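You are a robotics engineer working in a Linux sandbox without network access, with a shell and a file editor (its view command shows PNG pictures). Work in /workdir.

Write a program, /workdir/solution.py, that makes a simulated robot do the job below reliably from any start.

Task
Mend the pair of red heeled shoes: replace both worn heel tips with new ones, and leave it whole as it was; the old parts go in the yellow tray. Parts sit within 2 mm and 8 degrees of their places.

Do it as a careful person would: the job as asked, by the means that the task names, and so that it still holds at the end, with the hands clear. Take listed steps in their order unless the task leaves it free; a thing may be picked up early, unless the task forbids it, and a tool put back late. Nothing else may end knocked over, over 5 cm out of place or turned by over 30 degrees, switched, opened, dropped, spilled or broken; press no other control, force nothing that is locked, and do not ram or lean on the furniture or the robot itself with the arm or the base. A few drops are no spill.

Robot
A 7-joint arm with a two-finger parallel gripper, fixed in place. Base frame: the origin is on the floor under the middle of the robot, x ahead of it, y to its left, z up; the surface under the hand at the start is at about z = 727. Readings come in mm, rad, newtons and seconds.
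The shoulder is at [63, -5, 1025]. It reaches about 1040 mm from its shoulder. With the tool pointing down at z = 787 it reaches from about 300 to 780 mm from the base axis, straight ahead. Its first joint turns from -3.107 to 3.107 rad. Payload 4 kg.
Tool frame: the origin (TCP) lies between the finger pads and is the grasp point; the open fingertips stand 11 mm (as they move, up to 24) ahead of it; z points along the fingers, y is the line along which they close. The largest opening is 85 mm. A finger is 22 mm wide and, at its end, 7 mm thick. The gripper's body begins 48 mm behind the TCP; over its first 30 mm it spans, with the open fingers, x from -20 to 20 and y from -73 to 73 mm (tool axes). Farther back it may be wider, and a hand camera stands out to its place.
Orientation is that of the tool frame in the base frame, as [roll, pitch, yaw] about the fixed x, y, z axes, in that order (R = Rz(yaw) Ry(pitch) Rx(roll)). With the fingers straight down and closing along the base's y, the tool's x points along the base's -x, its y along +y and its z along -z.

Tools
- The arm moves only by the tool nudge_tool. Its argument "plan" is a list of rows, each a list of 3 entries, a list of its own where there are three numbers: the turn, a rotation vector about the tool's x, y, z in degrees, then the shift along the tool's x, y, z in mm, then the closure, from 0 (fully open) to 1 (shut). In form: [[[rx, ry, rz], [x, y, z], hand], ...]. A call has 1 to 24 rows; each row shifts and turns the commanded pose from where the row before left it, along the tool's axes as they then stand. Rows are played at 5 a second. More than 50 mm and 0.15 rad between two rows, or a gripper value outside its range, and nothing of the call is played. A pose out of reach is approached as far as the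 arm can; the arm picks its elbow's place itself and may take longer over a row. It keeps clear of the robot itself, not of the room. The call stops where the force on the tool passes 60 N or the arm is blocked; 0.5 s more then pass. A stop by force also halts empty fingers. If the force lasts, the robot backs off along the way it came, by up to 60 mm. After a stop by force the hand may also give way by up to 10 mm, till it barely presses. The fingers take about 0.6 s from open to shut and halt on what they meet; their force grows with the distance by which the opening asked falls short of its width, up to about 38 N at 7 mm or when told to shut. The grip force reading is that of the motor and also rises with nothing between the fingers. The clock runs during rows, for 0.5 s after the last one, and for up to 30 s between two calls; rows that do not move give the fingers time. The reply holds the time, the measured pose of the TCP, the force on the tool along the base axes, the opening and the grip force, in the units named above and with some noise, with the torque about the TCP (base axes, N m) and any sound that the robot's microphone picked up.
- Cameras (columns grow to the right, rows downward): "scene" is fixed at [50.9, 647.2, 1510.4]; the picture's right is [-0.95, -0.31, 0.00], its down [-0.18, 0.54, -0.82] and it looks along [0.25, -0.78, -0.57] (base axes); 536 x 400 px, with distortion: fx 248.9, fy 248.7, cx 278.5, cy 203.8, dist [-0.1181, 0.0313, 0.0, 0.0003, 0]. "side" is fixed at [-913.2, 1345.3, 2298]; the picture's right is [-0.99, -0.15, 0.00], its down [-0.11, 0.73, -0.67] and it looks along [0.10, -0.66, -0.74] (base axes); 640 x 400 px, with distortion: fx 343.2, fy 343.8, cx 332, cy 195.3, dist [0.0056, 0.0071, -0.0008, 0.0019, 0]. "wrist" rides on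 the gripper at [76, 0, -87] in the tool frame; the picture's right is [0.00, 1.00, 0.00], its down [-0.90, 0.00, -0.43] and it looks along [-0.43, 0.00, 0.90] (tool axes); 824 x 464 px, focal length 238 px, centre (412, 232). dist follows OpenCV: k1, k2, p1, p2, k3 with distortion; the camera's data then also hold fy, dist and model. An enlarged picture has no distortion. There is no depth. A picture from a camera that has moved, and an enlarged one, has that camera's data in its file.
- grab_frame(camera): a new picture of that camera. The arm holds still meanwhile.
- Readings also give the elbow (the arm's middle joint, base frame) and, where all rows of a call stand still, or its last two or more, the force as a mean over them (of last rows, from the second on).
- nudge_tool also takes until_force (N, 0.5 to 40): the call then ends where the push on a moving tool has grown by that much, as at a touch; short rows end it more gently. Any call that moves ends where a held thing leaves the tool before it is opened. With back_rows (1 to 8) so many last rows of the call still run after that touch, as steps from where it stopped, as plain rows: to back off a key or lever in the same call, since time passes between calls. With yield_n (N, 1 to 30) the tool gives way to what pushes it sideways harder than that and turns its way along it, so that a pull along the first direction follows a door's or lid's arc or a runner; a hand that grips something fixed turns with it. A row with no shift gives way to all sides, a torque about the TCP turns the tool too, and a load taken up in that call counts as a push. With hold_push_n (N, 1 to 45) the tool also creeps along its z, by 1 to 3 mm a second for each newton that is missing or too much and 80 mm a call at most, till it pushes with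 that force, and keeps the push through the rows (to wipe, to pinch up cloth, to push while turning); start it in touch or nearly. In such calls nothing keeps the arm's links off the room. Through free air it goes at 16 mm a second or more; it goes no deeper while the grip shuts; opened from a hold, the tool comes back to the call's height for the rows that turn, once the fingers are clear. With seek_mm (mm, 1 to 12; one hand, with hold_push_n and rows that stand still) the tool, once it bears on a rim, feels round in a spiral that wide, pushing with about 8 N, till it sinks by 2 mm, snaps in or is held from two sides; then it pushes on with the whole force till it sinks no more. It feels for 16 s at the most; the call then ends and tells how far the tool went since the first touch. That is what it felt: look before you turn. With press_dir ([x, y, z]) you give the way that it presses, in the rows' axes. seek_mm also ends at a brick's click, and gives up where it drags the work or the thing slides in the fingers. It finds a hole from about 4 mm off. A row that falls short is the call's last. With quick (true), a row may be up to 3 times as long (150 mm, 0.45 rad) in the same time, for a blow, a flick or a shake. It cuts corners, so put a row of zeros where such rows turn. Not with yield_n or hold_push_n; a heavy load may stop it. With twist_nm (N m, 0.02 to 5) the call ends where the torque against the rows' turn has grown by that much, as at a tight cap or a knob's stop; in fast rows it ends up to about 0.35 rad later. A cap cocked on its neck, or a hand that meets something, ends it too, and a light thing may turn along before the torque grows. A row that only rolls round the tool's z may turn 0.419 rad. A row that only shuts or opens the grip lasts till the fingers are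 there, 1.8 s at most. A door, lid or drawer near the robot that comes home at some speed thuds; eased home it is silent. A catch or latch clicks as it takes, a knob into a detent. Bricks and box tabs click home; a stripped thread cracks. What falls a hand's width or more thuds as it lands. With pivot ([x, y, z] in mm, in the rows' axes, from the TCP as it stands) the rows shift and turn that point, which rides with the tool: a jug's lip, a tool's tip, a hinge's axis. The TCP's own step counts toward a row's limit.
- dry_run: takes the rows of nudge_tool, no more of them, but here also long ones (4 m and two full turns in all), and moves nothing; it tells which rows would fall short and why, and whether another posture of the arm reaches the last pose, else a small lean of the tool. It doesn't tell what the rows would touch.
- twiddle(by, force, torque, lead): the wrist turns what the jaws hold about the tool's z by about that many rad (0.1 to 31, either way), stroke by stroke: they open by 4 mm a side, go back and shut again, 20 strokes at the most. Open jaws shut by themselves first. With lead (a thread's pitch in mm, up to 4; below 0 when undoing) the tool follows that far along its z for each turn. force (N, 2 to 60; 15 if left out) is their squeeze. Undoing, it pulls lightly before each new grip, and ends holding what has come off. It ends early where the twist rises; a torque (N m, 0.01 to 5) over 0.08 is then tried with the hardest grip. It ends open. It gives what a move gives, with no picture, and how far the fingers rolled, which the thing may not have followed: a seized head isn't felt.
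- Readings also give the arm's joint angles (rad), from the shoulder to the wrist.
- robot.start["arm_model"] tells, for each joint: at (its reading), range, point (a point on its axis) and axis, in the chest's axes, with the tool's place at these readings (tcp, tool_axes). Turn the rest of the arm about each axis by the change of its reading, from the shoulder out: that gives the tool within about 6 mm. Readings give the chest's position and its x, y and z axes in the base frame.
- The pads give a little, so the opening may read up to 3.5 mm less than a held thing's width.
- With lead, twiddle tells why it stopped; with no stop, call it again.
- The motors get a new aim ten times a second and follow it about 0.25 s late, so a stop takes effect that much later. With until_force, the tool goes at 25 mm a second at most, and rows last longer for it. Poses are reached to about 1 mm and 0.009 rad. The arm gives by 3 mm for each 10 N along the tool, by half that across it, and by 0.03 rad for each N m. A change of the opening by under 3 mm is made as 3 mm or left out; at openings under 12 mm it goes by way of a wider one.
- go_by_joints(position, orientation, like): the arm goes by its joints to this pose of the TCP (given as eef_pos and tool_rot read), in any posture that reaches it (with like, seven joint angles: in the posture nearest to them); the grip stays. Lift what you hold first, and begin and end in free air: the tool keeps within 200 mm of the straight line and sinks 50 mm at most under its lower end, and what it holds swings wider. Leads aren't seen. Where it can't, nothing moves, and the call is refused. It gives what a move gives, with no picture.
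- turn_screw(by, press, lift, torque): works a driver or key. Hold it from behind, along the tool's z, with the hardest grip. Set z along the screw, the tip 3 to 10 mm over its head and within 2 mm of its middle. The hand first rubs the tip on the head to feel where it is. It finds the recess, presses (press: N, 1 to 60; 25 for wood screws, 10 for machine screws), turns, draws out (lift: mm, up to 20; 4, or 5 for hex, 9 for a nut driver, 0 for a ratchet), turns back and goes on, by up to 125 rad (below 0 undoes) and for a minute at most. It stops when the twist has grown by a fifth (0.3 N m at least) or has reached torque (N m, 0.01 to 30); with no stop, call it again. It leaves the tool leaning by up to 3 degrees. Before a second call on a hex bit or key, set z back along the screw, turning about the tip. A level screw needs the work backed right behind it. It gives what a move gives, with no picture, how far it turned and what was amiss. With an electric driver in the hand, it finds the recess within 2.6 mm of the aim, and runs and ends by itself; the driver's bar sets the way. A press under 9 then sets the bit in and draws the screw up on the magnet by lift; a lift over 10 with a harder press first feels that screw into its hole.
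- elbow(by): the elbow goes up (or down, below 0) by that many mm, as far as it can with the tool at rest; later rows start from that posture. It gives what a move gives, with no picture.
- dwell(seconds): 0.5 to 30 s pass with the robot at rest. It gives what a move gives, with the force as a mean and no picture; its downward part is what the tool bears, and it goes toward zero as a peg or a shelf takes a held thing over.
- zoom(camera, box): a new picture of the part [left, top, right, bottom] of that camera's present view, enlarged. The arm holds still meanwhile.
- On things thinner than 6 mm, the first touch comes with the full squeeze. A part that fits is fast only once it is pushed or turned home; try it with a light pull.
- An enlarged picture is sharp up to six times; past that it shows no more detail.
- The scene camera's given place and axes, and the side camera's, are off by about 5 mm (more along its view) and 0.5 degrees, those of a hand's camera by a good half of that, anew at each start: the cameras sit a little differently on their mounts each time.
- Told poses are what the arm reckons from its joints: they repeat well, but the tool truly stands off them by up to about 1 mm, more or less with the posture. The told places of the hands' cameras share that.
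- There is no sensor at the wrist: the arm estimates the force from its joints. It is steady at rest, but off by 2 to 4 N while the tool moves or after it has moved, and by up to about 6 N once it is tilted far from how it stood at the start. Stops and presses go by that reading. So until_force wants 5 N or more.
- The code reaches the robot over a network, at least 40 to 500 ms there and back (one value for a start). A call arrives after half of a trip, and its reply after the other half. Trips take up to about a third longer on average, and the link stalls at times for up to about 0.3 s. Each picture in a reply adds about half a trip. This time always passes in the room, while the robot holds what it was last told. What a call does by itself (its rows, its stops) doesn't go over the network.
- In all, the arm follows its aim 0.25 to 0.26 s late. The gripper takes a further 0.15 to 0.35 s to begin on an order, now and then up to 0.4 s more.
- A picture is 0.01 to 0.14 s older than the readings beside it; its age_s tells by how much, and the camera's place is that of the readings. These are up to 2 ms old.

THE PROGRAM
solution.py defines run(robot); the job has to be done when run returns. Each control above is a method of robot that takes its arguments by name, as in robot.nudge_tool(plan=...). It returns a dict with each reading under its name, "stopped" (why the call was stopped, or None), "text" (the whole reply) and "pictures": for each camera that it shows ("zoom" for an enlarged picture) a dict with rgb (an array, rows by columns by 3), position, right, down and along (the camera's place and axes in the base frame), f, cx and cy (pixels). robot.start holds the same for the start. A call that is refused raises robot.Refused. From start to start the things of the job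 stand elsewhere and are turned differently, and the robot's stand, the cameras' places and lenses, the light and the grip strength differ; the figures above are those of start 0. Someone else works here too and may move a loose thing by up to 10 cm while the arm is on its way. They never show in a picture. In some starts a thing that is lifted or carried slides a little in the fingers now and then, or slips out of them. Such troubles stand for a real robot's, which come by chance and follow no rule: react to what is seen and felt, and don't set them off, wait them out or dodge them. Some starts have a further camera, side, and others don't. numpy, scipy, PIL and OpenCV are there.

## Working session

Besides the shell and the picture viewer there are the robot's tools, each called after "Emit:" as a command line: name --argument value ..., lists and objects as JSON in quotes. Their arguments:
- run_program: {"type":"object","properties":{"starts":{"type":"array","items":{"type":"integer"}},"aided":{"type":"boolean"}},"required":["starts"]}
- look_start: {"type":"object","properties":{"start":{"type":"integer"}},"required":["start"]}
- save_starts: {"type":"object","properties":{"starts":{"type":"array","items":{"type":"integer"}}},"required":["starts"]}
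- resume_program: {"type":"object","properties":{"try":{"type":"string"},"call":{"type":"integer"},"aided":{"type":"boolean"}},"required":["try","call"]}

Start 0 reads:
time: 0.0
eef_pos: [463.1, 284.4, 1074.9]
tool_rot: [3.141, 0.0, 3.141]
contact_force: [0.0, 0.0, 0.0]
torque: [0.0, 0.0, 0.0]
grip_width: 85.2
gripper_force: 0.0
joint angles: [0.496, 0.452, -0.199, 1.19, 0.086, 1.506, 2.463]
elbow: [223.0, 82.1, 1403.9]
chest position: [0.0, 0.0, 1024.7]
chest axes: [[1.0, 0.0001, 0.0], [-0.0001, 1.0, 0.0], [0.0, 0.0, 1.0]]
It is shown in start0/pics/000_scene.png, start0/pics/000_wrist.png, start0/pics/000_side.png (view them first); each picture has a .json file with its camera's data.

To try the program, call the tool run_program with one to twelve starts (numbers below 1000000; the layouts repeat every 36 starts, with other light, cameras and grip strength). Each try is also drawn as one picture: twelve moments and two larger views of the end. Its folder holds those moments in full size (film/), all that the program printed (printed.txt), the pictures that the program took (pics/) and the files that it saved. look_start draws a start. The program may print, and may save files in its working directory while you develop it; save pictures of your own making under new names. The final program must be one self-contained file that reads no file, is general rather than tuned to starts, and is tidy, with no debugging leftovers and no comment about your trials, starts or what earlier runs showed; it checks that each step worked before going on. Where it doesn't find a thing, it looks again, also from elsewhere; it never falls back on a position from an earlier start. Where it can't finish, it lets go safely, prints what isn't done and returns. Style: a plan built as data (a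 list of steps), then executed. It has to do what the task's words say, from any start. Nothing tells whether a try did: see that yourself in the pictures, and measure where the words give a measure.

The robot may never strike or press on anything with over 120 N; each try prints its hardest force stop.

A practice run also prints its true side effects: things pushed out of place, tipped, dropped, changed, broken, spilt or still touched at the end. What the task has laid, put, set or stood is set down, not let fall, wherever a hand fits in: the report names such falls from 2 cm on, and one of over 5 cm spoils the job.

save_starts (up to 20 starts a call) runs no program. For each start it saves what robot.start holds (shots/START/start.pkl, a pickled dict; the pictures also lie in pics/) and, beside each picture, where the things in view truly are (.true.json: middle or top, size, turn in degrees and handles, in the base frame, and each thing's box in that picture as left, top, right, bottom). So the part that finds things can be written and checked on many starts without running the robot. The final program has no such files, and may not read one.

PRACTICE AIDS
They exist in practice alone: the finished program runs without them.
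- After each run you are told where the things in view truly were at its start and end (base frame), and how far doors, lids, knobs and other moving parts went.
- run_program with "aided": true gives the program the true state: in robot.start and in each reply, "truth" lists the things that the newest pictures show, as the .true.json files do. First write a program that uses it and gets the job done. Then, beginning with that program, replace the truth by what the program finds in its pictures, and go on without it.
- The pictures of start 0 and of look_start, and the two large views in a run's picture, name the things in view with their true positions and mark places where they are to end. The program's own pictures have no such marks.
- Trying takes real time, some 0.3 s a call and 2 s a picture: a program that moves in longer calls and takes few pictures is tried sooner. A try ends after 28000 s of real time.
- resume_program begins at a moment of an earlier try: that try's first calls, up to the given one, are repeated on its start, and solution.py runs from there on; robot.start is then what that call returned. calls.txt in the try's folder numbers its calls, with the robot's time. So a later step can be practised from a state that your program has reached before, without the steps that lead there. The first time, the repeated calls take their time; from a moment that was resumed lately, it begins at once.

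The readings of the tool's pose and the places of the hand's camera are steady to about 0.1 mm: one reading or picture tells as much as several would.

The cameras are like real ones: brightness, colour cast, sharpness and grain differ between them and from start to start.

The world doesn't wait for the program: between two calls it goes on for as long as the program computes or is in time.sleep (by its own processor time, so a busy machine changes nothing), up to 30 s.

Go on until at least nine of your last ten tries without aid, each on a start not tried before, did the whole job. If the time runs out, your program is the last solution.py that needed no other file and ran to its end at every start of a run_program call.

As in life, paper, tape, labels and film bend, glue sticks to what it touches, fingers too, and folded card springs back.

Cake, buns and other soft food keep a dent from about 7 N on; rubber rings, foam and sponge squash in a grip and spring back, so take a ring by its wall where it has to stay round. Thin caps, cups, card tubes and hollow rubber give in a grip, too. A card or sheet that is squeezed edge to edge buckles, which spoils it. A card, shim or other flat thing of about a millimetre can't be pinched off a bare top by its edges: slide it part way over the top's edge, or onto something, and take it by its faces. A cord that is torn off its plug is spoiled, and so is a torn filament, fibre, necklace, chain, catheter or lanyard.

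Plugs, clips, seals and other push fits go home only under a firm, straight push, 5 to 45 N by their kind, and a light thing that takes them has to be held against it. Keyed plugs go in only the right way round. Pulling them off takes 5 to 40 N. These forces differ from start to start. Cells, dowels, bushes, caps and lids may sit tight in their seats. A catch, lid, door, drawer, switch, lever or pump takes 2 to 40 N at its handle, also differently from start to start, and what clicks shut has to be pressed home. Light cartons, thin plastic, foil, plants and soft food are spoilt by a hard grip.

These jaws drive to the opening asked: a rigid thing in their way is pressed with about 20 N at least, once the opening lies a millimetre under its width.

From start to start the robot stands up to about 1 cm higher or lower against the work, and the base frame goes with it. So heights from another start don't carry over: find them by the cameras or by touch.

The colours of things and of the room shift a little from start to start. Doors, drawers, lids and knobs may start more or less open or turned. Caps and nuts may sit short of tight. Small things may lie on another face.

```bash
cd /workdir; ls -laR . | head -50; cat start0/pics/*.json; nproc; free -g; python3 -V
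```

```text
.:
total 16
drwxr-xr-x  4 agent agent 4096 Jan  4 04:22 .
drwxr-xr-x 22 root  root  4096 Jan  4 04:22 ..
drwxr-xr-x  2 agent agent 4096 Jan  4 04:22 pics
drwxr-xr-x  3 agent agent 4096 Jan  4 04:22 start0

./pics:
total 8
drwxr-xr-x 2 agent agent 4096 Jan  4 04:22 .
drwxr-xr-x 4 agent agent 4096 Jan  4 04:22 ..

./start0:
total 12
drwxr-xr-x 3 agent agent 4096 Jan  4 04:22 .
drwxr-xr-x 4 agent agent 4096 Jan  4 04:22 ..
drwxr-xr-x 2 agent agent 4096 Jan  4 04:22 pics

./start0/pics:
total 1152
drwxr-xr-x 2 agent agent   4096 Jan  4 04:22 .
drwxr-xr-x 3 agent agent   4096 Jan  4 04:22 ..
-rw-r--r-- 1 agent agent    271 Jan  1  1970 000_scene.json
-rw-r--r-- 1 agent agent 319217 Jan  1  1970 000_scene.png
-rw-r--r-- 1 agent agent    277 Jan  1  1970 000_side.json
-rw-r--r-- 1 agent agent 357825 Jan  1  1970 000_side.png
-rw-r--r-- 1 agent agent    193 Jan  1  1970 000_wrist.json
-rw-r--r-- 1 agent agent 479027 Jan  1  1970 000_wrist.png
{"position": [50.9, 647.2, 1510.4], "right": [-0.9506, -0.3103, 0.0], "down": [-0.1773, 0.5432, -0.8207], "along": [0.2546, -0.7802, -0.5714], "f": 248.9, "cx": 278.5, "cy": 203.8, "fy": 248.7, "dist": [-0.1181, 0.0313, 0.0, 0.0003, 0], "model": "radial", "age_s": 0.064}{"position": [-913.2, 1345.3, 2298.0], "right": [-0.9879, -0.1549, 0.0], "down": [-0.1146, 0.7312, -0.6725], "along": [0.1042, -0.6644, -0.7401], "f": 343.2, "cx": 332.0, "cy": 195.3, "fy": 343.8, "dist": [0.0056, 0.0071, -0.0008, 0.0019, 0], "model": "radial", "age_s": 0.115}{"position": [387.0, 283.4, 1161.2], "right": [-0.0027, 1.0, -0.0017], "down": [0.903, 0.0031, 0.4298], "along": [0.4298, -0.0004, -0.903], "f": 238.4, "cx": 412.0, "cy": 232.0, "age_s": 0.041}2
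               total        used        free      shared  buff/cache   available
Mem:               3           0           3           0           0           3
Swap:              0           0           0
Python 3.13.15
```

View /workdir/start0/pics/000_scene.png

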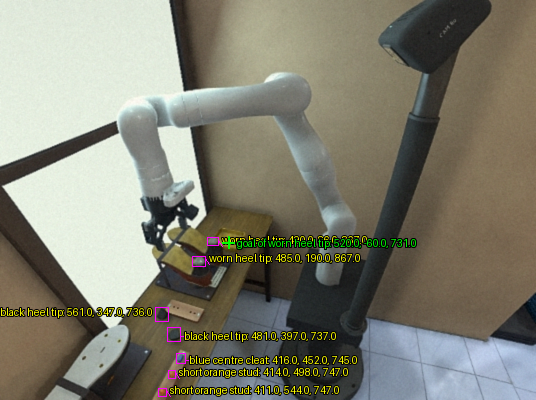

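View /workdir/start0/pics/000_wrist.png

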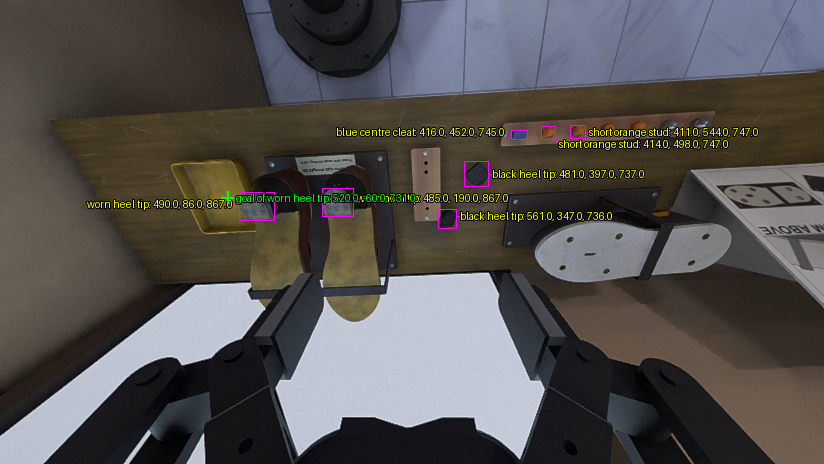

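View /workdir/start0/pics/000_side.png

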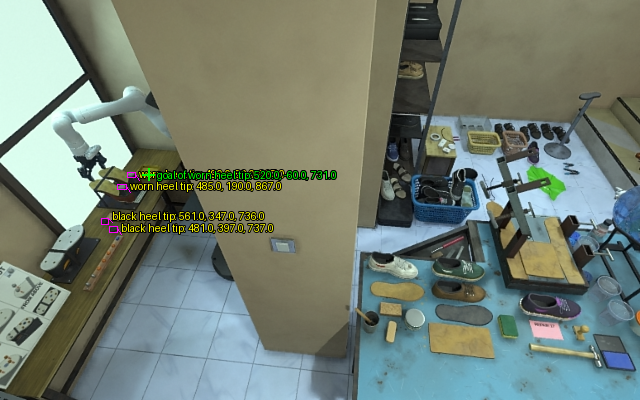

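Emit:
save_starts --starts '[0,1,2,3,4,5,6,7,8,9,10,11,12,13,14,15,16,17,18,19]'

```text
shots/0: start.pkl, pics/000_scene.true.json, pics/000_wrist.true.json, pics/000_side.true.json
shots/1: start.pkl, pics/000_scene.true.json, pics/000_wrist.true.json, pics/000_side.true.json
shots/2: start.pkl, pics/000_scene.true.json, pics/000_wrist.true.json, pics/000_side.true.json
shots/3: start.pkl, pics/000_scene.true.json, pics/000_wrist.true.json, pics/000_side.true.json
shots/4: start.pkl, pics/000_scene.true.json, pics/000_wrist.true.json, pics/000_side.true.json
shots/5: start.pkl, pics/000_scene.true.json, pics/000_wrist.true.json, pics/000_side.true.json
shots/6: start.pkl, pics/000_scene.true.json, pics/000_wrist.true.json, pics/000_side.true.json
shots/7: start.pkl, pics/000_scene.true.json, pics/000_wrist.true.json, pics/000_side.true.json
shots/8: start.pkl, pics/000_scene.true.json, pics/000_wrist.true.json, pics/000_side.true.json
shots/9: start.pkl, pics/000_scene.true.json, pics/000_wrist.true.json, pics/000_side.true.json
shots/10: start.pkl, pics/000_scene.true.json, pics/000_wrist.true.json, pics/000_side.true.json
shots/11: start.pkl, pics/000_scene.true.json, pics/000_wrist.true.json, pics/000_side.true.json
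shots/12: start.pkl, pics/000_scene.true.json, pics/000_wrist.true.json, pics/000_side.true.json
shots/13: start.pkl, pics/000_scene.true.json, pics/000_wrist.true.json, pics/000_side.true.json
shots/14: start.pkl, pics/000_scene.true.json, pics/000_wrist.true.json, pics/000_side.true.json
shots/15: start.pkl, pics/000_scene.true.json, pics/000_wrist.true.json, pics/000_side.true.json
shots/16: start.pkl, pics/000_scene.true.json, pics/000_wrist.true.json, pics/000_side.true.json
shots/17: start.pkl, pics/000_scene.true.json, pics/000_wrist.true.json, pics/000_side.true.json
shots/18: start.pkl, pics/000_scene.true.json, pics/000_wrist.true.json, pics/000_side.true.json
shots/19: start.pkl, pics/000_scene.true.json, pics/000_wrist.true.json, pics/000_side.true.json
```

Emit:
save_starts --starts '[20,21,22,23,24,25,26,27,28,29,30,31,32,33,34,35]'

```text
shots/20: start.pkl, pics/000_scene.true.json, pics/000_wrist.true.json, pics/000_side.true.json
shots/21: start.pkl, pics/000_scene.true.json, pics/000_wrist.true.json, pics/000_side.true.json
shots/22: start.pkl, pics/000_scene.true.json, pics/000_wrist.true.json, pics/000_side.true.json
shots/23: start.pkl, pics/000_scene.true.json, pics/000_wrist.true.json, pics/000_side.true.json
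shots/24: start.pkl, pics/000_scene.true.json, pics/000_wrist.true.json, pics/000_side.true.json
shots/25: start.pkl, pics/000_scene.true.json, pics/000_wrist.true.json, pics/000_side.true.json
shots/26: start.pkl, pics/000_scene.true.json, pics/000_wrist.true.json, pics/000_side.true.json
shots/27: start.pkl, pics/000_scene.true.json, pics/000_wrist.true.json, pics/000_side.true.json
shots/28: start.pkl, pics/000_scene.true.json, pics/000_wrist.true.json, pics/000_side.true.json
shots/29: start.pkl, pics/000_scene.true.json, pics/000_wrist.true.json, pics/000_side.true.json
shots/30: start.pkl, pics/000_scene.true.json, pics/000_wrist.true.json, pics/000_side.true.json
shots/31: start.pkl, pics/000_scene.true.json, pics/000_wrist.true.json, pics/000_side.true.json
shots/32: start.pkl, pics/000_scene.true.json, pics/000_wrist.true.json, pics/000_side.true.json
shots/33: start.pkl, pics/000_scene.true.json, pics/000_wrist.true.json, pics/000_side.true.json
shots/34: start.pkl, pics/000_scene.true.json, pics/000_wrist.true.json, pics/000_side.true.json
shots/35: start.pkl, pics/000_scene.true.json, pics/000_wrist.true.json, pics/000_side.true.json
```

```bash
cd /workdir; ls -R shots/0; cat shots/0/pics/000_wrist.true.json; echo; python3 -c "
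import pickle
d=pickle.load(open('shots/0/start.pkl','rb'))
for k,v in d.items():
    if k!='pictures': print(k,':',v)
for k,v in d['pictures'].items(): print(k,{a:(b if a!='rgb' else b.shape) for a,b in v.items()})
"
```

```text
shots/0:
pics
start.pkl

shots/0/pics:
000_scene.json
000_scene.png
000_scene.true.json
000_side.json
000_side.png
000_side.true.json
000_wrist.json
000_wrist.png
000_wrist.true.json
{"time_s": 0.0, "things": [{"name": "black heel tip", "centre": [481.0, 397.0, 737.0], "size": [34.0, 34.0, 20.0], "yaw": -137.0, "tilt": 0, "foot_top_z": [727.0, 747.0], "box": [464, 161, 488, 186]}, {"name": "black heel tip", "centre": [561.0, 347.0, 736.0], "size": [34.0, 34.0, 20.0], "yaw": -11.0, "tilt": 35, "foot_top_z": [718.0, 754.0], "box": [438, 209, 456, 228]}, {"name": "worn heel tip", "centre": [490.0, 86.0, 867.0], "size": [34.0, 34.0, 20.0], "yaw": 3.0, "tilt": 0, "foot_top_z": [856.0, 877.0], "box": [239, 192, 274, 220]}, {"name": "worn heel tip", "centre": [485.0, 190.0, 867.0], "size": [34.0, 34.0, 20.0], "yaw": 3.0, "tilt": 0, "foot_top_z": [856.0, 877.0], "box": [322, 188, 353, 216]}, {"name": "scrap", "top": [520.0, -60.0, 731.0], "size": [104.0, 124.0], "yaw": -87.0}, {"name": "blue centre cleat", "centre": [416.0, 452.0, 745.0], "size": [21.0, 12.0, 19.0], "yaw": -87.0, "tilt": 0, "foot_top_z": [736.0, 755.0], "box": [511, 130, 527, 139]}, {"name": "short orange stud", "centre": [414.0, 498.0, 747.0], "size": [16.0, 18.0, 20.0], "yaw": -87.0, "tilt": 0, "foot_top_z": [737.0, 757.0], "box": [541, 126, 555, 139]}, {"name": "short orange stud", "centre": [411.0, 544.0, 747.0], "size": [16.0, 18.0, 20.0], "yaw": -87.0, "tilt": 0, "foot_top_z": [737.0, 757.0], "box": [570, 125, 585, 138]}]}
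stopped : None
text : time: 0.0
eef_pos: [463.1, 284.4, 1074.9]
tool_rot: [3.141, 0.0, 3.141]
contact_force: [0.0, 0.0, 0.0]
torque: [0.0, 0.0, 0.0]
grip_width: 85.2
gripper_force: 0.0
joint angles: [0.496, 0.452, -0.199, 1.19, 0.086, 1.506, 2.463]
elbow: [223.0, 82.1, 1403.9]
chest position: [0.0, 0.0, 1024.7]
chest axes: [[1.0, 0.0001, 0.0], [-0.0001, 1.0, 0.0], [0.0, 0.0, 1.0]]
time : 0.0
eef_pos : [463.1, 284.4, 1074.9]
tool_rot : [3.141, 0.0, 3.141]
contact_force : [0.0, 0.0, 0.0]
torque : [0.0, 0.0, 0.0]
grip_width : 85.2
gripper_force : 0.0
joint angles : [0.496, 0.452, -0.199, 1.19, 0.086, 1.506, 2.463]
elbow : [223.0, 82.1, 1403.9]
chest position : [0.0, 0.0, 1024.7]
chest axes : [[1.0, 0.0001, 0.0], [-0.0001, 1.0, 0.0], [0.0, 0.0, 1.0]]
arm_model : {'at': [0.4955, 0.45152, -0.19809, 1.19084, 0.08639, 1.50692, 2.46249], 'range': [[-3.05433, 3.05433], [-2.19911, 2.19911], [-3.05433, 3.05433], [0.03491, 2.53073], [-3.05433, 3.05433], [-2.04204, 2.04204], [-3.05433, 3.05433]], 'point': [[60.0, 0.0, -128.4], [62.6, -4.7, 0.0], [146.4, 33.3, 189.3], [223.2, 81.9, 379.1], [381.0, 217.6, 366.4], [463.1, 284.2, 359.7], [463.0, 284.3, 192.2]], 'axis': [[0.0, 0.0, 1.0], [-0.4754, 0.8798, 0.0], [-0.3839, -0.2075, -0.8998], [-0.6219, 0.7783, 0.0859], [-0.7762, -0.6273, 0.0636], [-0.6285, 0.7778, -0.0002], [-0.0003, 0.0, 1.0]], 'slides': [False, False, False, False, False, False, False], 'tcp': [463.1, 284.3, 50.2], 'tool_axes': [[-1.0, -0.0006, -0.0003], [-0.0006, 1.0, 0.0], [0.0003, 0.0, -1.0]]}
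scene {'position': array([  50.9,  647.2, 1510.4]), 'right': array([-0.9506, -0.3103,  0.    ]), 'down': array([-0.1773,  0.5432, -0.8207]), 'along': array([ 0.2546, -0.7802, -0.5714]), 'f': 248.9, 'cx': 278.5, 'cy': 203.8, 'fy': 248.7, 'dist': array([-0.1181,  0.0313,  0.    ,  0.0003,  0.    ]), 'model': 'radial', 'age_s': 0.064, 'rgb': (400, 536, 3)}
wrist {'position': array([ 387. ,  283.4, 1161.2]), 'right': array([-0.0027,  1.    , -0.0017]), 'down': array([0.903 , 0.0031, 0.4298]), 'along': array([ 4.298e-01, -4.000e-04, -9.030e-01]), 'f': 238.4, 'cx': 412.0, 'cy': 232.0, 'age_s': 0.041, 'rgb': (464, 824, 3)}
side {'position': array([-913.2, 1345.3, 2298. ]), 'right': array([-0.9879, -0.1549,  0.    ]), 'down': array([-0.1146,  0.7312, -0.6725]), 'along': array([ 0.1042, -0.6644, -0.7401]), 'f': 343.2, 'cx': 332.0, 'cy': 195.3, 'fy': 343.8, 'dist': array([ 0.0056,  0.0071, -0.0008,  0.0019,  0.    ]), 'model': 'radial', 'age_s': 0.115, 'rgb': (400, 640, 3)}
```

```bash
cd /workdir; python3 -c "
import pickle,json,glob
for s in range(36):
    d=pickle.load(open(f'shots/{s}/start.pkl','rb'))
    print(s,d['eef_pos'],d['tool_rot'],list(d['pictures']), d['pictures']['scene']['position'])
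    seen={}
    for f in glob.glob(f'shots/{s}/pics/*.true.json'):
        for t in json.load(open(f))['things']:
            seen[(t['name'],tuple(t.get('centre',t.get('top'))))]=t
    for k,t in sorted(seen.items()):
        if 'stud' in k[0] or 'cleat' in k[0]: continue
        print('    ',k,t['size'],t['yaw'],t.get('tilt'),t.get('foot_top_z'))
"
```

```text
0 [463.1, 284.4, 1074.9] [3.141, 0.0, 3.141] ['scene', 'wrist', 'side'] [  50.9  647.2 1510.4]
     ('black heel tip', (481.0, 397.0, 737.0)) [34.0, 34.0, 20.0] -137.0 0 [727.0, 747.0]
     ('black heel tip', (561.0, 347.0, 736.0)) [34.0, 34.0, 20.0] -11.0 35 [718.0, 754.0]
     ('scrap', (520.0, -60.0, 731.0)) [104.0, 124.0] -87.0 None None
     ('worn heel tip', (485.0, 190.0, 867.0)) [34.0, 34.0, 20.0] 3.0 0 [856.0, 877.0]
     ('worn heel tip', (490.0, 86.0, 867.0)) [34.0, 34.0, 20.0] 3.0 0 [856.0, 877.0]
1 [448.5, -101.6, 1126.9] [3.141, 0.0, 3.141] ['scene', 'wrist', 'side'] [ 220.   496.9 1347.3]
     ('black heel tip', (541.0, 39.0, 733.0)) [34.0, 34.0, 20.0] 76.0 35 [714.0, 751.0]
     ('black heel tip', (630.0, 77.0, 733.0)) [34.0, 34.0, 20.0] 178.0 37 [714.0, 751.0]
     ('scrap', (616.0, -261.0, 727.0)) [104.0, 124.0] -92.0 None None
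     ('worn heel tip', (599.0, -112.0, 863.0)) [34.0, 34.0, 20.0] -2.0 0 [853.0, 873.0]
     ('worn heel tip', (602.0, -8.0, 863.0)) [34.0, 34.0, 20.0] -2.0 0 [853.0, 873.0]
2 [524.9, 141.3, 1093.4] [3.142, 0.0, -3.141] ['scene', 'wrist', 'side'] [  51.6 -497.1 1350.9]
     ('black heel tip', (480.0, 88.0, 737.0)) [34.0, 34.0, 20.0] 178.0 0 [727.0, 747.0]
     ('black heel tip', (573.0, 280.0, 737.0)) [34.0, 34.0, 20.0] 69.0 0 [727.0, 747.0]
     ('scrap', (759.0, -25.0, 731.0)) [104.0, 124.0] -41.0 None None
     ('worn heel tip', (555.0, 125.0, 867.0)) [34.0, 34.0, 20.0] 49.0 0 [856.0, 877.0]
     ('worn heel tip', (633.0, 56.0, 867.0)) [34.0, 34.0, 20.0] 49.0 0 [856.0, 877.0]
3 [424.8, 175.4, 1107.1] [-3.141, 0.002, -3.141] ['scene', 'wrist', 'side'] [  51.2  648.  1521.5]
     ('black heel tip', (488.0, -30.0, 749.0)) [34.0, 34.0, 20.0] 34.0 0 [739.0, 759.0]
     ('black heel tip', (564.0, 191.0, 749.0)) [34.0, 34.0, 20.0] -35.0 0 [739.0, 759.0]
     ('scrap', (559.0, -272.0, 743.0)) [104.0, 124.0] -96.0 None None
     ('worn heel tip', (551.0, -122.0, 878.0)) [34.0, 34.0, 20.0] -6.0 0 [868.0, 889.0]
     ('worn heel tip', (561.0, -19.0, 878.0)) [34.0, 34.0, 20.0] -6.0 0 [868.0, 889.0]
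4 [261.6, 270.4, 1164.2] [-3.141, 0.0, -3.141] ['scene', 'wrist', 'side'] [ 401.5  497.5 1520.7]
     ('black heel tip', (521.0, 230.0, 747.0)) [34.0, 34.0, 20.0] -102.0 0 [737.0, 758.0]
     ('black heel tip', (683.0, 213.0, 747.0)) [34.0, 34.0, 20.0] 51.0 0 [737.0, 758.0]
     ('scrap', (553.0, -229.0, 741.0)) [104.0, 124.0] -93.0 None None
     ('worn heel tip', (538.0, -80.0, 877.0)) [34.0, 34.0, 20.0] -3.0 0 [867.0, 887.0]
     ('worn heel tip', (544.0, 24.0, 877.0)) [34.0, 34.0, 20.0] -3.0 0 [867.0, 887.0]
5 [462.6, -285.2, 1081.0] [3.141, 0.0, 3.141] ['scene', 'wrist', 'side'] [ 221.6  497.4 1346.2]
     ('black heel tip', (462.0, -173.0, 733.0)) [34.0, 34.0, 20.0] 109.0 0 [722.0, 743.0]
     ('black heel tip', (495.0, -114.0, 733.0)) [34.0, 34.0, 20.0] 5.0 0 [722.0, 743.0]
     ('scrap', (330.0, -416.0, 726.0)) [104.0, 124.0] -137.0 None None
     ('worn heel tip', (422.0, -299.0, 862.0)) [34.0, 34.0, 20.0] -47.0 0 [852.0, 872.0]
     ('worn heel tip', (498.0, -227.0, 862.0)) [34.0, 34.0, 20.0] -47.0 0 [852.0, 872.0]
     ('yellow tray', (330.0, -416.0, 736.0)) [110.0, 130.0, 28.0] -137.0 0 [722.0, 750.0]
6 [362.3, -212.9, 1141.7] [-3.14, 0.002, -3.14] ['scene', 'wrist', 'side'] [  53.  -498.8 1349.2]
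     ('black heel tip', (569.0, -138.0, 735.0)) [34.0, 34.0, 20.0] -128.0 0 [725.0, 746.0]
     ('black heel tip', (627.0, 99.0, 735.0)) [34.0, 34.0, 20.0] -24.0 0 [725.0, 746.0]
     ('scrap', (778.0, -227.0, 729.0)) [104.0, 124.0] -51.0 None None
     ('worn heel tip', (602.0, -45.0, 865.0)) [34.0, 34.0, 20.0] 39.0 0 [855.0, 875.0]
     ('worn heel tip', (668.0, -126.0, 865.0)) [34.0, 34.0, 20.0] 39.0 0 [855.0, 875.0]
7 [527.6, 127.3, 1078.2] [3.139, -0.002, -3.142] ['scene', 'wrist', 'side'] [ 222.8  499.  1362.9]
     ('black heel tip', (558.0, 312.0, 750.0)) [34.0, 34.0, 20.0] -23.0 0 [739.0, 760.0]
     ('black heel tip', (635.0, 374.0, 750.0)) [34.0, 34.0, 20.0] -176.0 0 [739.0, 760.0]
     ('scrap', (608.0, -116.0, 743.0)) [104.0, 124.0] -85.0 None None
     ('worn heel tip', (564.0, 133.0, 879.0)) [34.0, 34.0, 20.0] 5.0 0 [869.0, 889.0]
     ('worn heel tip', (573.0, 30.0, 879.0)) [34.0, 34.0, 20.0] 5.0 0 [869.0, 889.0]
     ('yellow tray', (608.0, -116.0, 753.0)) [110.0, 130.0, 28.0] -85.0 0 [739.0, 767.0]
8 [434.3, 151.3, 1073.7] [-3.141, 0.0, 3.141] ['scene', 'wrist', 'side'] [  52.4  649.  1345.1]
     ('black heel tip', (275.0, 533.0, 732.0)) [34.0, 34.0, 20.0] -100.0 0 [722.0, 742.0]
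     ('black heel tip', (392.0, 434.0, 732.0)) [34.0, 34.0, 20.0] -72.0 38 [711.0, 752.0]
     ('scrap', (607.0, 198.0, 726.0)) [104.0, 124.0] -45.0 None None
     ('worn heel tip', (415.0, 362.0, 862.0)) [34.0, 34.0, 20.0] 45.0 0 [851.0, 872.0]
     ('worn heel tip', (488.0, 288.0, 862.0)) [34.0, 34.0, 20.0] 45.0 0 [851.0, 872.0]
     ('yellow tray', (607.0, 198.0, 736.0)) [110.0, 130.0, 28.0] -45.0 0 [722.0, 750.0]
9 [367.8, 80.1, 1135.1] [3.141, 0.0, 3.14] ['scene', 'wrist', 'side'] [ 219.9  498.2 1505. ]
     ('black heel tip', (159.0, 600.0, 733.0)) [34.0, 34.0, 20.0] 111.0 0 [722.0, 743.0]
     ('black heel tip', (206.0, 376.0, 733.0)) [34.0, 34.0, 20.0] -26.0 0 [722.0, 743.0]
     ('scrap', (485.0, 276.0, 726.0)) [104.0, 124.0] -39.0 None None
     ('worn heel tip', (277.0, 418.0, 862.0)) [34.0, 34.0, 20.0] 51.0 0 [852.0, 873.0]
     ('worn heel tip', (357.0, 352.0, 862.0)) [34.0, 34.0, 20.0] 51.0 0 [852.0, 873.0]
10 [454.1, 73.4, 1105.4] [3.142, 0.0, 3.142] ['scene', 'wrist', 'side'] [ 222.   498.  1351.5]
     ('black heel tip', (495.0, 87.0, 737.0)) [34.0, 34.0, 20.0] -102.0 35 [719.0, 756.0]
     ('black heel tip', (589.0, 222.0, 739.0)) [34.0, 34.0, 20.0] 80.0 6 [726.0, 751.0]
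     ('scrap', (574.0, -98.0, 732.0)) [104.0, 124.0] -91.0 None None
     ('worn heel tip', (555.0, 51.0, 868.0)) [34.0, 34.0, 20.0] -1.0 0 [858.0, 878.0]
     ('worn heel tip', (557.0, 155.0, 868.0)) [34.0, 34.0, 20.0] -1.0 0 [858.0, 878.0]
     ('yellow tray', (574.0, -98.0, 742.0)) [110.0, 130.0, 28.0] -91.0 0 [728.0, 756.0]
11 [322.7, 371.8, 1067.8] [3.138, -0.002, 3.14] ['scene', 'wrist', 'side'] [ 220.2  647.1 1359.3]
     ('black heel tip', (577.0, 321.0, 745.0)) [34.0, 34.0, 20.0] -58.0 35 [727.0, 763.0]
     ('black heel tip', (600.0, 108.0, 746.0)) [34.0, 34.0, 20.0] -155.0 0 [736.0, 756.0]
     ('scrap', (699.0, -53.0, 740.0)) [104.0, 124.0] -84.0 None None
     ('worn heel tip', (652.0, 196.0, 875.0)) [34.0, 34.0, 20.0] 6.0 0 [865.0, 886.0]
     ('worn heel tip', (662.0, 93.0, 875.0)) [34.0, 34.0, 20.0] 6.0 0 [865.0, 886.0]
12 [339.4, -310.4, 1103.2] [-3.142, 0.0, 3.142] ['scene', 'wrist', 'side'] [  52.1  647.4 1363.6]
     ('black heel tip', (531.0, 111.0, 749.0)) [34.0, 34.0, 20.0] 100.0 0 [739.0, 760.0]
     ('black heel tip', (549.0, 24.0, 748.0)) [34.0, 34.0, 20.0] -140.0 35 [730.0, 767.0]
     ('scrap', (633.0, -167.0, 743.0)) [104.0, 124.0] -90.0 None None
     ('worn heel tip', (609.0, -19.0, 879.0)) [34.0, 34.0, 20.0] 0.0 0 [869.0, 889.0]
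     ('worn heel tip', (609.0, 85.0, 879.0)) [34.0, 34.0, 20.0] 0.0 0 [869.0, 889.0]
13 [491.7, -124.8, 1074.3] [-3.142, -0.002, -3.141] ['scene', 'wrist', 'side'] [ 221.3  648.2 1518.7]
     ('black heel tip', (588.0, -279.0, 746.0)) [34.0, 34.0, 20.0] -156.0 0 [736.0, 756.0]
     ('black heel tip', (606.0, -130.0, 746.0)) [34.0, 34.0, 20.0] -83.0 0 [736.0, 756.0]
     ('scrap', (272.0, -484.0, 740.0)) [104.0, 124.0] -130.0 None None
     ('worn heel tip', (350.0, -356.0, 876.0)) [34.0, 34.0, 20.0] -40.0 0 [865.0, 886.0]
     ('worn heel tip', (417.0, -277.0, 876.0)) [34.0, 34.0, 20.0] -40.0 0 [865.0, 886.0]
14 [492.8, -229.2, 1061.8] [3.141, 0.0, -3.14] ['scene', 'wrist', 'side'] [  51.2  647.1 1358.4]
     ('black heel tip', (546.0, 51.0, 745.0)) [34.0, 34.0, 20.0] 39.0 0 [734.0, 755.0]
     ('black heel tip', (598.0, 368.0, 745.0)) [34.0, 34.0, 20.0] -75.0 0 [734.0, 755.0]
     ('scrap', (646.0, -75.0, 738.0)) [104.0, 124.0] -87.0 None None
     ('worn heel tip', (609.0, 176.0, 874.0)) [34.0, 34.0, 20.0] 3.0 0 [864.0, 884.0]
     ('worn heel tip', (615.0, 72.0, 874.0)) [34.0, 34.0, 20.0] 3.0 0 [864.0, 884.0]
     ('yellow tray', (646.0, -75.0, 748.0)) [110.0, 130.0, 28.0] -87.0 0 [734.0, 762.0]
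15 [415.0, 197.4, 1115.5] [3.14, 0.0, -3.141] ['scene', 'wrist', 'side'] [ 219.7  647.7 1347.3]
     ('black heel tip', (487.0, 156.0, 735.0)) [34.0, 34.0, 20.0] 114.0 0 [724.0, 745.0]
     ('black heel tip', (604.0, 320.0, 736.0)) [34.0, 34.0, 20.0] -90.0 13 [722.0, 750.0]
     ('scrap', (602.0, -89.0, 728.0)) [104.0, 124.0] -88.0 None None
     ('worn heel tip', (571.0, 162.0, 864.0)) [34.0, 34.0, 20.0] 2.0 0 [854.0, 874.0]
     ('worn heel tip', (574.0, 58.0, 864.0)) [34.0, 34.0, 20.0] 2.0 0 [854.0, 874.0]
16 [422.8, -180.6, 1098.0] [3.141, 0.0, -3.141] ['scene', 'wrist', 'side'] [ 221.1  647.6 1516.7]
     ('black heel tip', (596.0, 228.0, 744.0)) [34.0, 34.0, 20.0] -168.0 0 [733.0, 754.0]
     ('black heel tip', (695.0, 135.0, 744.0)) [34.0, 34.0, 20.0] 53.0 0 [733.0, 754.0]
     ('scrap', (545.0, -218.0, 737.0)) [104.0, 124.0] -96.0 None None
     ('worn heel tip', (539.0, -69.0, 873.0)) [34.0, 34.0, 20.0] -6.0 0 [863.0, 884.0]
     ('worn heel tip', (550.0, 35.0, 873.0)) [34.0, 34.0, 20.0] -6.0 0 [863.0, 884.0]
     ('yellow tray', (545.0, -218.0, 747.0)) [110.0, 130.0, 28.0] -96.0 0 [733.0, 761.0]
17 [463.4, 284.0, 1097.5] [3.142, 0.0, -3.14] ['scene', 'wrist', 'side'] [ 399.1 -646.7 1361. ]
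     ('black heel tip', (437.0, 509.0, 747.0)) [34.0, 34.0, 20.0] -10.0 0 [736.0, 757.0]
     ('black heel tip', (471.0, 276.0, 746.0)) [34.0, 34.0, 20.0] -8.0 35 [727.0, 764.0]
     ('scrap', (765.0, 314.0, 740.0)) [104.0, 124.0] -7.0 None None
     ('worn heel tip', (513.0, 322.0, 876.0)) [34.0, 34.0, 20.0] 83.0 0 [866.0, 886.0]
     ('worn heel tip', (616.0, 309.0, 876.0)) [34.0, 34.0, 20.0] 83.0 0 [866.0, 886.0]
18 [363.1, -282.0, 1087.9] [3.141, 0.0, -3.14] ['scene', 'wrist', 'side'] [  49.9  647.2 1348. ]
     ('black heel tip', (561.0, -88.0, 735.0)) [34.0, 34.0, 20.0] -130.0 0 [725.0, 745.0]
     ('black heel tip', (588.0, 143.0, 735.0)) [34.0, 34.0, 20.0] 162.0 0 [725.0, 745.0]
     ('scrap', (637.0, -258.0, 729.0)) [104.0, 124.0] -97.0 None None
     ('worn heel tip', (632.0, -109.0, 864.0)) [34.0, 34.0, 20.0] -7.0 0 [854.0, 875.0]
     ('worn heel tip', (644.0, -5.0, 864.0)) [34.0, 34.0, 20.0] -7.0 0 [854.0, 875.0]
     ('yellow tray', (637.0, -258.0, 739.0)) [110.0, 130.0, 28.0] -97.0 0 [725.0, 753.0]
19 [459.6, 8.2, 1057.9] [3.142, 0.0, 3.14] ['scene', 'wrist', 'side'] [  50.7  647.7 1506.9]
     ('black heel tip', (504.0, 311.0, 734.0)) [34.0, 34.0, 20.0] -83.0 0 [724.0, 744.0]
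     ('black heel tip', (575.0, 340.0, 734.0)) [34.0, 34.0, 20.0] -144.0 0 [724.0, 744.0]
     ('scrap', (586.0, -134.0, 728.0)) [104.0, 124.0] -88.0 None None
     ('worn heel tip', (554.0, 117.0, 864.0)) [34.0, 34.0, 20.0] 2.0 0 [854.0, 874.0]
     ('worn heel tip', (558.0, 13.0, 864.0)) [34.0, 34.0, 20.0] 2.0 0 [854.0, 874.0]
     ('yellow tray', (586.0, -134.0, 738.0)) [110.0, 130.0, 28.0] -88.0 0 [724.0, 752.0]
20 [334.5, 298.1, 1063.9] [-3.142, 0.0, 3.14] ['scene', 'wrist', 'side'] [ 398.8  646.7 1354.9]
     ('black heel tip', (529.0, 3.0, 745.0)) [34.0, 34.0, 20.0] 75.0 0 [735.0, 755.0]
     ('black heel tip', (547.0, 173.0, 745.0)) [34.0, 34.0, 20.0] 172.0 0 [735.0, 755.0]
     ('scrap', (629.0, -147.0, 739.0)) [104.0, 124.0] -88.0 None None
     ('worn heel tip', (598.0, 104.0, 875.0)) [34.0, 34.0, 20.0] 2.0 0 [864.0, 885.0]
     ('worn heel tip', (602.0, 0.0, 875.0)) [34.0, 34.0, 20.0] 2.0 0 [864.0, 885.0]
21 [458.1, 42.0, 1120.9] [3.142, -0.001, 3.14] ['scene', 'wrist', 'side'] [ 222.1  647.3 1349.1]
     ('black heel tip', (659.0, 82.0, 734.0)) [34.0, 34.0, 20.0] 72.0 38 [714.0, 754.0]
     ('black heel tip', (693.0, 211.0, 735.0)) [34.0, 34.0, 20.0] -28.0 0 [724.0, 745.0]
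     ('scrap', (639.0, -246.0, 728.0)) [104.0, 124.0] -94.0 None None
     ('worn heel tip', (627.0, -97.0, 864.0)) [34.0, 34.0, 20.0] -4.0 0 [854.0, 874.0]
     ('worn heel tip', (633.0, 7.0, 864.0)) [34.0, 34.0, 20.0] -4.0 0 [854.0, 874.0]
22 [432.2, 157.7, 1121.1] [3.141, 0.0, 3.141] ['scene', 'wrist', 'side'] [  51.5 -498.3 1508.6]
     ('black heel tip', (494.0, 116.0, 735.0)) [34.0, 34.0, 20.0] 112.0 35 [717.0, 753.0]
     ('black heel tip', (580.0, 353.0, 736.0)) [34.0, 34.0, 20.0] -143.0 0 [726.0, 746.0]
     ('scrap', (732.0, 11.0, 730.0)) [104.0, 124.0] -41.0 None None
     ('worn heel tip', (528.0, 161.0, 866.0)) [34.0, 34.0, 20.0] 49.0 0 [855.0, 876.0]
     ('worn heel tip', (606.0, 92.0, 866.0)) [34.0, 34.0, 20.0] 49.0 0 [855.0, 876.0]
23 [98.1, 362.4, 1083.3] [-3.14, 0.0, -3.139] ['scene', 'wrist', 'side'] [  50.6  647.8 1521.8]
     ('black heel tip', (239.0, 419.0, 751.0)) [34.0, 34.0, 20.0] 134.0 13 [737.0, 765.0]
     ('black heel tip', (326.0, 380.0, 748.0)) [34.0, 34.0, 20.0] -3.0 35 [730.0, 766.0]
     ('scrap', (528.0, 131.0, 743.0)) [104.0, 124.0] -46.0 None None
     ('worn heel tip', (337.0, 297.0, 879.0)) [34.0, 34.0, 20.0] 44.0 0 [869.0, 889.0]
     ('worn heel tip', (409.0, 222.0, 879.0)) [34.0, 34.0, 20.0] 44.0 0 [869.0, 889.0]
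24 [427.5, 65.4, 1087.6] [3.14, 0.0, -3.141] ['scene', 'wrist', 'side'] [ 222.   499.6 1517.8]
     ('black heel tip', (471.0, 459.0, 745.0)) [34.0, 34.0, 20.0] -158.0 0 [735.0, 756.0]
     ('black heel tip', (537.0, 518.0, 745.0)) [34.0, 34.0, 20.0] 96.0 0 [735.0, 756.0]
     ('scrap', (587.0, 23.0, 739.0)) [104.0, 124.0] -83.0 None None
     ('worn heel tip', (535.0, 271.0, 875.0)) [34.0, 34.0, 20.0] 7.0 0 [865.0, 885.0]
     ('worn heel tip', (547.0, 167.0, 875.0)) [34.0, 34.0, 20.0] 7.0 0 [865.0, 885.0]
     ('yellow tray', (587.0, 23.0, 749.0)) [110.0, 130.0, 28.0] -83.0 0 [735.0, 763.0]
25 [414.8, -197.9, 1164.9] [3.142, -0.002, 3.141] ['scene', 'wrist', 'side'] [  50.1  496.8 1363.8]
     ('black heel tip', (512.0, -113.0, 750.0)) [34.0, 34.0, 20.0] -159.0 0 [740.0, 760.0]
     ('black heel tip', (532.0, 48.0, 749.0)) [34.0, 34.0, 20.0] -33.0 37 [730.0, 769.0]
     ('scrap', (587.0, -255.0, 744.0)) [104.0, 124.0] -95.0 None None
     ('worn heel tip', (577.0, -106.0, 880.0)) [34.0, 34.0, 20.0] -5.0 0 [869.0, 890.0]
     ('worn heel tip', (586.0, -2.0, 880.0)) [34.0, 34.0, 20.0] -5.0 0 [869.0, 890.0]
26 [261.4, 378.2, 1092.8] [-3.14, 0.0, 3.14] ['scene', 'wrist', 'side'] [ 400.3 -496.7 1516.8]
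     ('black heel tip', (63.0, 497.0, 743.0)) [34.0, 34.0, 20.0] -104.0 0 [732.0, 753.0]
     ('black heel tip', (166.0, 517.0, 743.0)) [34.0, 34.0, 20.0] 138.0 0 [732.0, 753.0]
     ('scrap', (499.0, 446.0, 736.0)) [104.0, 124.0] 5.0 None None
     ('worn heel tip', (250.0, 400.0, 872.0)) [34.0, 34.0, 20.0] 95.0 0 [862.0, 882.0]
     ('worn heel tip', (354.0, 410.0, 872.0)) [34.0, 34.0, 20.0] 95.0 0 [862.0, 882.0]
     ('yellow tray', (499.0, 446.0, 746.0)) [110.0, 130.0, 28.0] 5.0 0 [732.0, 760.0]
27 [380.7, -235.1, 1159.3] [3.142, 0.0, 3.142] ['scene', 'wrist', 'side'] [ 401.8  497.6 1359.8]
     ('black heel tip', (436.0, -18.0, 746.0)) [34.0, 34.0, 20.0] -71.0 0 [736.0, 757.0]
     ('black heel tip', (603.0, 254.0, 746.0)) [34.0, 34.0, 20.0] 141.0 37 [726.0, 765.0]
     ('scrap', (525.0, -132.0, 740.0)) [104.0, 124.0] -90.0 None None
     ('worn heel tip', (501.0, 16.0, 876.0)) [34.0, 34.0, 20.0] 0.0 0 [866.0, 886.0]
     ('worn heel tip', (501.0, 120.0, 876.0)) [34.0, 34.0, 20.0] 0.0 0 [866.0, 886.0]
28 [318.3, 331.8, 1105.3] [3.141, 0.0, -3.142] ['scene', 'wrist', 'side'] [ 222.  -647.8 1346.6]
     ('black heel tip', (351.0, 321.0, 733.0)) [34.0, 34.0, 20.0] -14.0 0 [723.0, 743.0]
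     ('black heel tip', (356.0, 536.0, 733.0)) [34.0, 34.0, 20.0] 50.0 0 [723.0, 743.0]
     ('scrap', (679.0, 386.0, 727.0)) [104.0, 124.0] -5.0 None None
     ('worn heel tip', (426.0, 384.0, 863.0)) [34.0, 34.0, 20.0] 85.0 0 [853.0, 873.0]
     ('worn heel tip', (530.0, 375.0, 863.0)) [34.0, 34.0, 20.0] 85.0 0 [853.0, 873.0]
29 [448.1, -103.3, 1106.0] [3.142, 0.0, -3.141] ['scene', 'wrist', 'side'] [  51.8  497.9 1351.9]
     ('black heel tip', (649.0, 280.0, 739.0)) [34.0, 34.0, 20.0] -145.0 0 [728.0, 749.0]
     ('black heel tip', (713.0, 320.0, 739.0)) [34.0, 34.0, 20.0] -123.0 0 [728.0, 749.0]
     ('scrap', (625.0, -169.0, 732.0)) [104.0, 124.0] -87.0 None None
     ('worn heel tip', (590.0, 82.0, 868.0)) [34.0, 34.0, 20.0] 3.0 0 [858.0, 879.0]
     ('worn heel tip', (595.0, -22.0, 868.0)) [34.0, 34.0, 20.0] 3.0 0 [858.0, 879.0]
     ('yellow tray', (625.0, -169.0, 742.0)) [110.0, 130.0, 28.0] -87.0 0 [728.0, 756.0]
30 [458.1, 40.8, 1081.1] [-3.142, 0.002, 3.142] ['scene', 'wrist', 'side'] [ 219.9 -496.5 1355.5]
     ('black heel tip', (359.0, 503.0, 740.0)) [34.0, 34.0, 20.0] -45.0 35 [722.0, 758.0]
     ('black heel tip', (523.0, 278.0, 741.0)) [34.0, 34.0, 20.0] 107.0 0 [731.0, 751.0]
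     ('scrap', (671.0, 353.0, 735.0)) [104.0, 124.0] -6.0 None None
     ('worn heel tip', (418.0, 358.0, 871.0)) [34.0, 34.0, 20.0] 84.0 0 [860.0, 881.0]
     ('worn heel tip', (522.0, 347.0, 871.0)) [34.0, 34.0, 20.0] 84.0 0 [860.0, 881.0]
31 [430.5, 316.6, 1098.8] [3.142, -0.002, 3.142] ['scene', 'wrist', 'side'] [ 221.8  500.  1520. ]
     ('black heel tip', (266.0, 463.0, 747.0)) [34.0, 34.0, 20.0] 178.0 37 [728.0, 766.0]
     ('black heel tip', (314.0, 600.0, 748.0)) [34.0, 34.0, 20.0] -85.0 0 [737.0, 758.0]
     ('scrap', (526.0, 259.0, 741.0)) [104.0, 124.0] -43.0 None None
     ('worn heel tip', (328.0, 416.0, 877.0)) [34.0, 34.0, 20.0] 47.0 0 [867.0, 888.0]
     ('worn heel tip', (403.0, 345.0, 877.0)) [34.0, 34.0, 20.0] 47.0 0 [867.0, 888.0]
     ('yellow tray', (526.0, 259.0, 751.0)) [110.0, 130.0, 28.0] -43.0 0 [737.0, 765.0]
32 [184.4, 328.4, 1143.8] [3.14, 0.0, -3.141] ['scene', 'wrist', 'side'] [  50.9  647.9 1357.8]
     ('black heel tip', (294.0, 649.0, 745.0)) [34.0, 34.0, 20.0] 65.0 0 [735.0, 755.0]
     ('black heel tip', (420.0, 286.0, 744.0)) [34.0, 34.0, 20.0] -174.0 35 [726.0, 762.0]
     ('scrap', (578.0, 266.0, 739.0)) [104.0, 124.0] -39.0 None None
     ('worn heel tip', (367.0, 406.0, 875.0)) [34.0, 34.0, 20.0] 51.0 0 [864.0, 885.0]
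     ('worn heel tip', (448.0, 341.0, 875.0)) [34.0, 34.0, 20.0] 51.0 0 [864.0, 885.0]
33 [323.8, 352.8, 1063.0] [-3.141, 0.0, 3.142] ['scene', 'wrist', 'side'] [ 401.   649.  1506.1]
     ('black heel tip', (509.0, 266.0, 734.0)) [34.0, 34.0, 20.0] -140.0 0 [724.0, 744.0]
     ('black heel tip', (679.0, 343.0, 734.0)) [34.0, 34.0, 20.0] -153.0 0 [724.0, 744.0]
     ('scrap', (630.0, -112.0, 728.0)) [104.0, 124.0] -89.0 None None
     ('worn heel tip', (603.0, 140.0, 864.0)) [34.0, 34.0, 20.0] 1.0 0 [853.0, 874.0]
     ('worn heel tip', (605.0, 36.0, 864.0)) [34.0, 34.0, 20.0] 1.0 0 [853.0, 874.0]
34 [456.8, 295.3, 1062.8] [3.14, 0.002, 3.139] ['scene', 'wrist', 'side'] [ 402.   648.3 1345.2]
     ('black heel tip', (543.0, 176.0, 732.0)) [34.0, 34.0, 20.0] -138.0 0 [722.0, 742.0]
     ('black heel tip', (625.0, 386.0, 732.0)) [34.0, 34.0, 20.0] -61.0 0 [722.0, 742.0]
     ('scrap', (656.0, -100.0, 726.0)) [104.0, 124.0] -86.0 None None
     ('worn heel tip', (615.0, 150.0, 862.0)) [34.0, 34.0, 20.0] 4.0 0 [852.0, 872.0]
     ('worn heel tip', (622.0, 46.0, 862.0)) [34.0, 34.0, 20.0] 4.0 0 [852.0, 872.0]
35 [373.2, 268.3, 1102.6] [3.14, 0.002, 3.142] ['scene', 'wrist', 'side'] [  52.4  648.7 1346.4]
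     ('black heel tip', (579.0, 106.0, 732.0)) [34.0, 34.0, 20.0] -22.0 36 [714.0, 751.0]
     ('black heel tip', (681.0, 393.0, 733.0)) [34.0, 34.0, 20.0] 121.0 0 [723.0, 744.0]
     ('scrap', (669.0, -28.0, 727.0)) [104.0, 124.0] -86.0 None None
     ('worn heel tip', (631.0, 222.0, 863.0)) [34.0, 34.0, 20.0] 4.0 0 [853.0, 873.0]
     ('worn heel tip', (637.0, 118.0, 863.0)) [34.0, 34.0, 20.0] 4.0 0 [853.0, 873.0]
```

```bash
cd /workdir; mkdir -p v; python3 -c "
from PIL import Image, ImageDraw
for g in range(4):
    M=Image.new('RGB',(824*3,464*3))
    for i in range(9):
        s=g*9+i
        im=Image.open(f'shots/{s}/pics/000_wrist.png').convert('RGB'); ImageDraw.Draw(im).text((5,5),str(s),fill='red')
        M.paste(im,((i%3)*824,(i//3)*464))
    M.save(f'v/m{g}.png')
"
```

```text
(no output)
```

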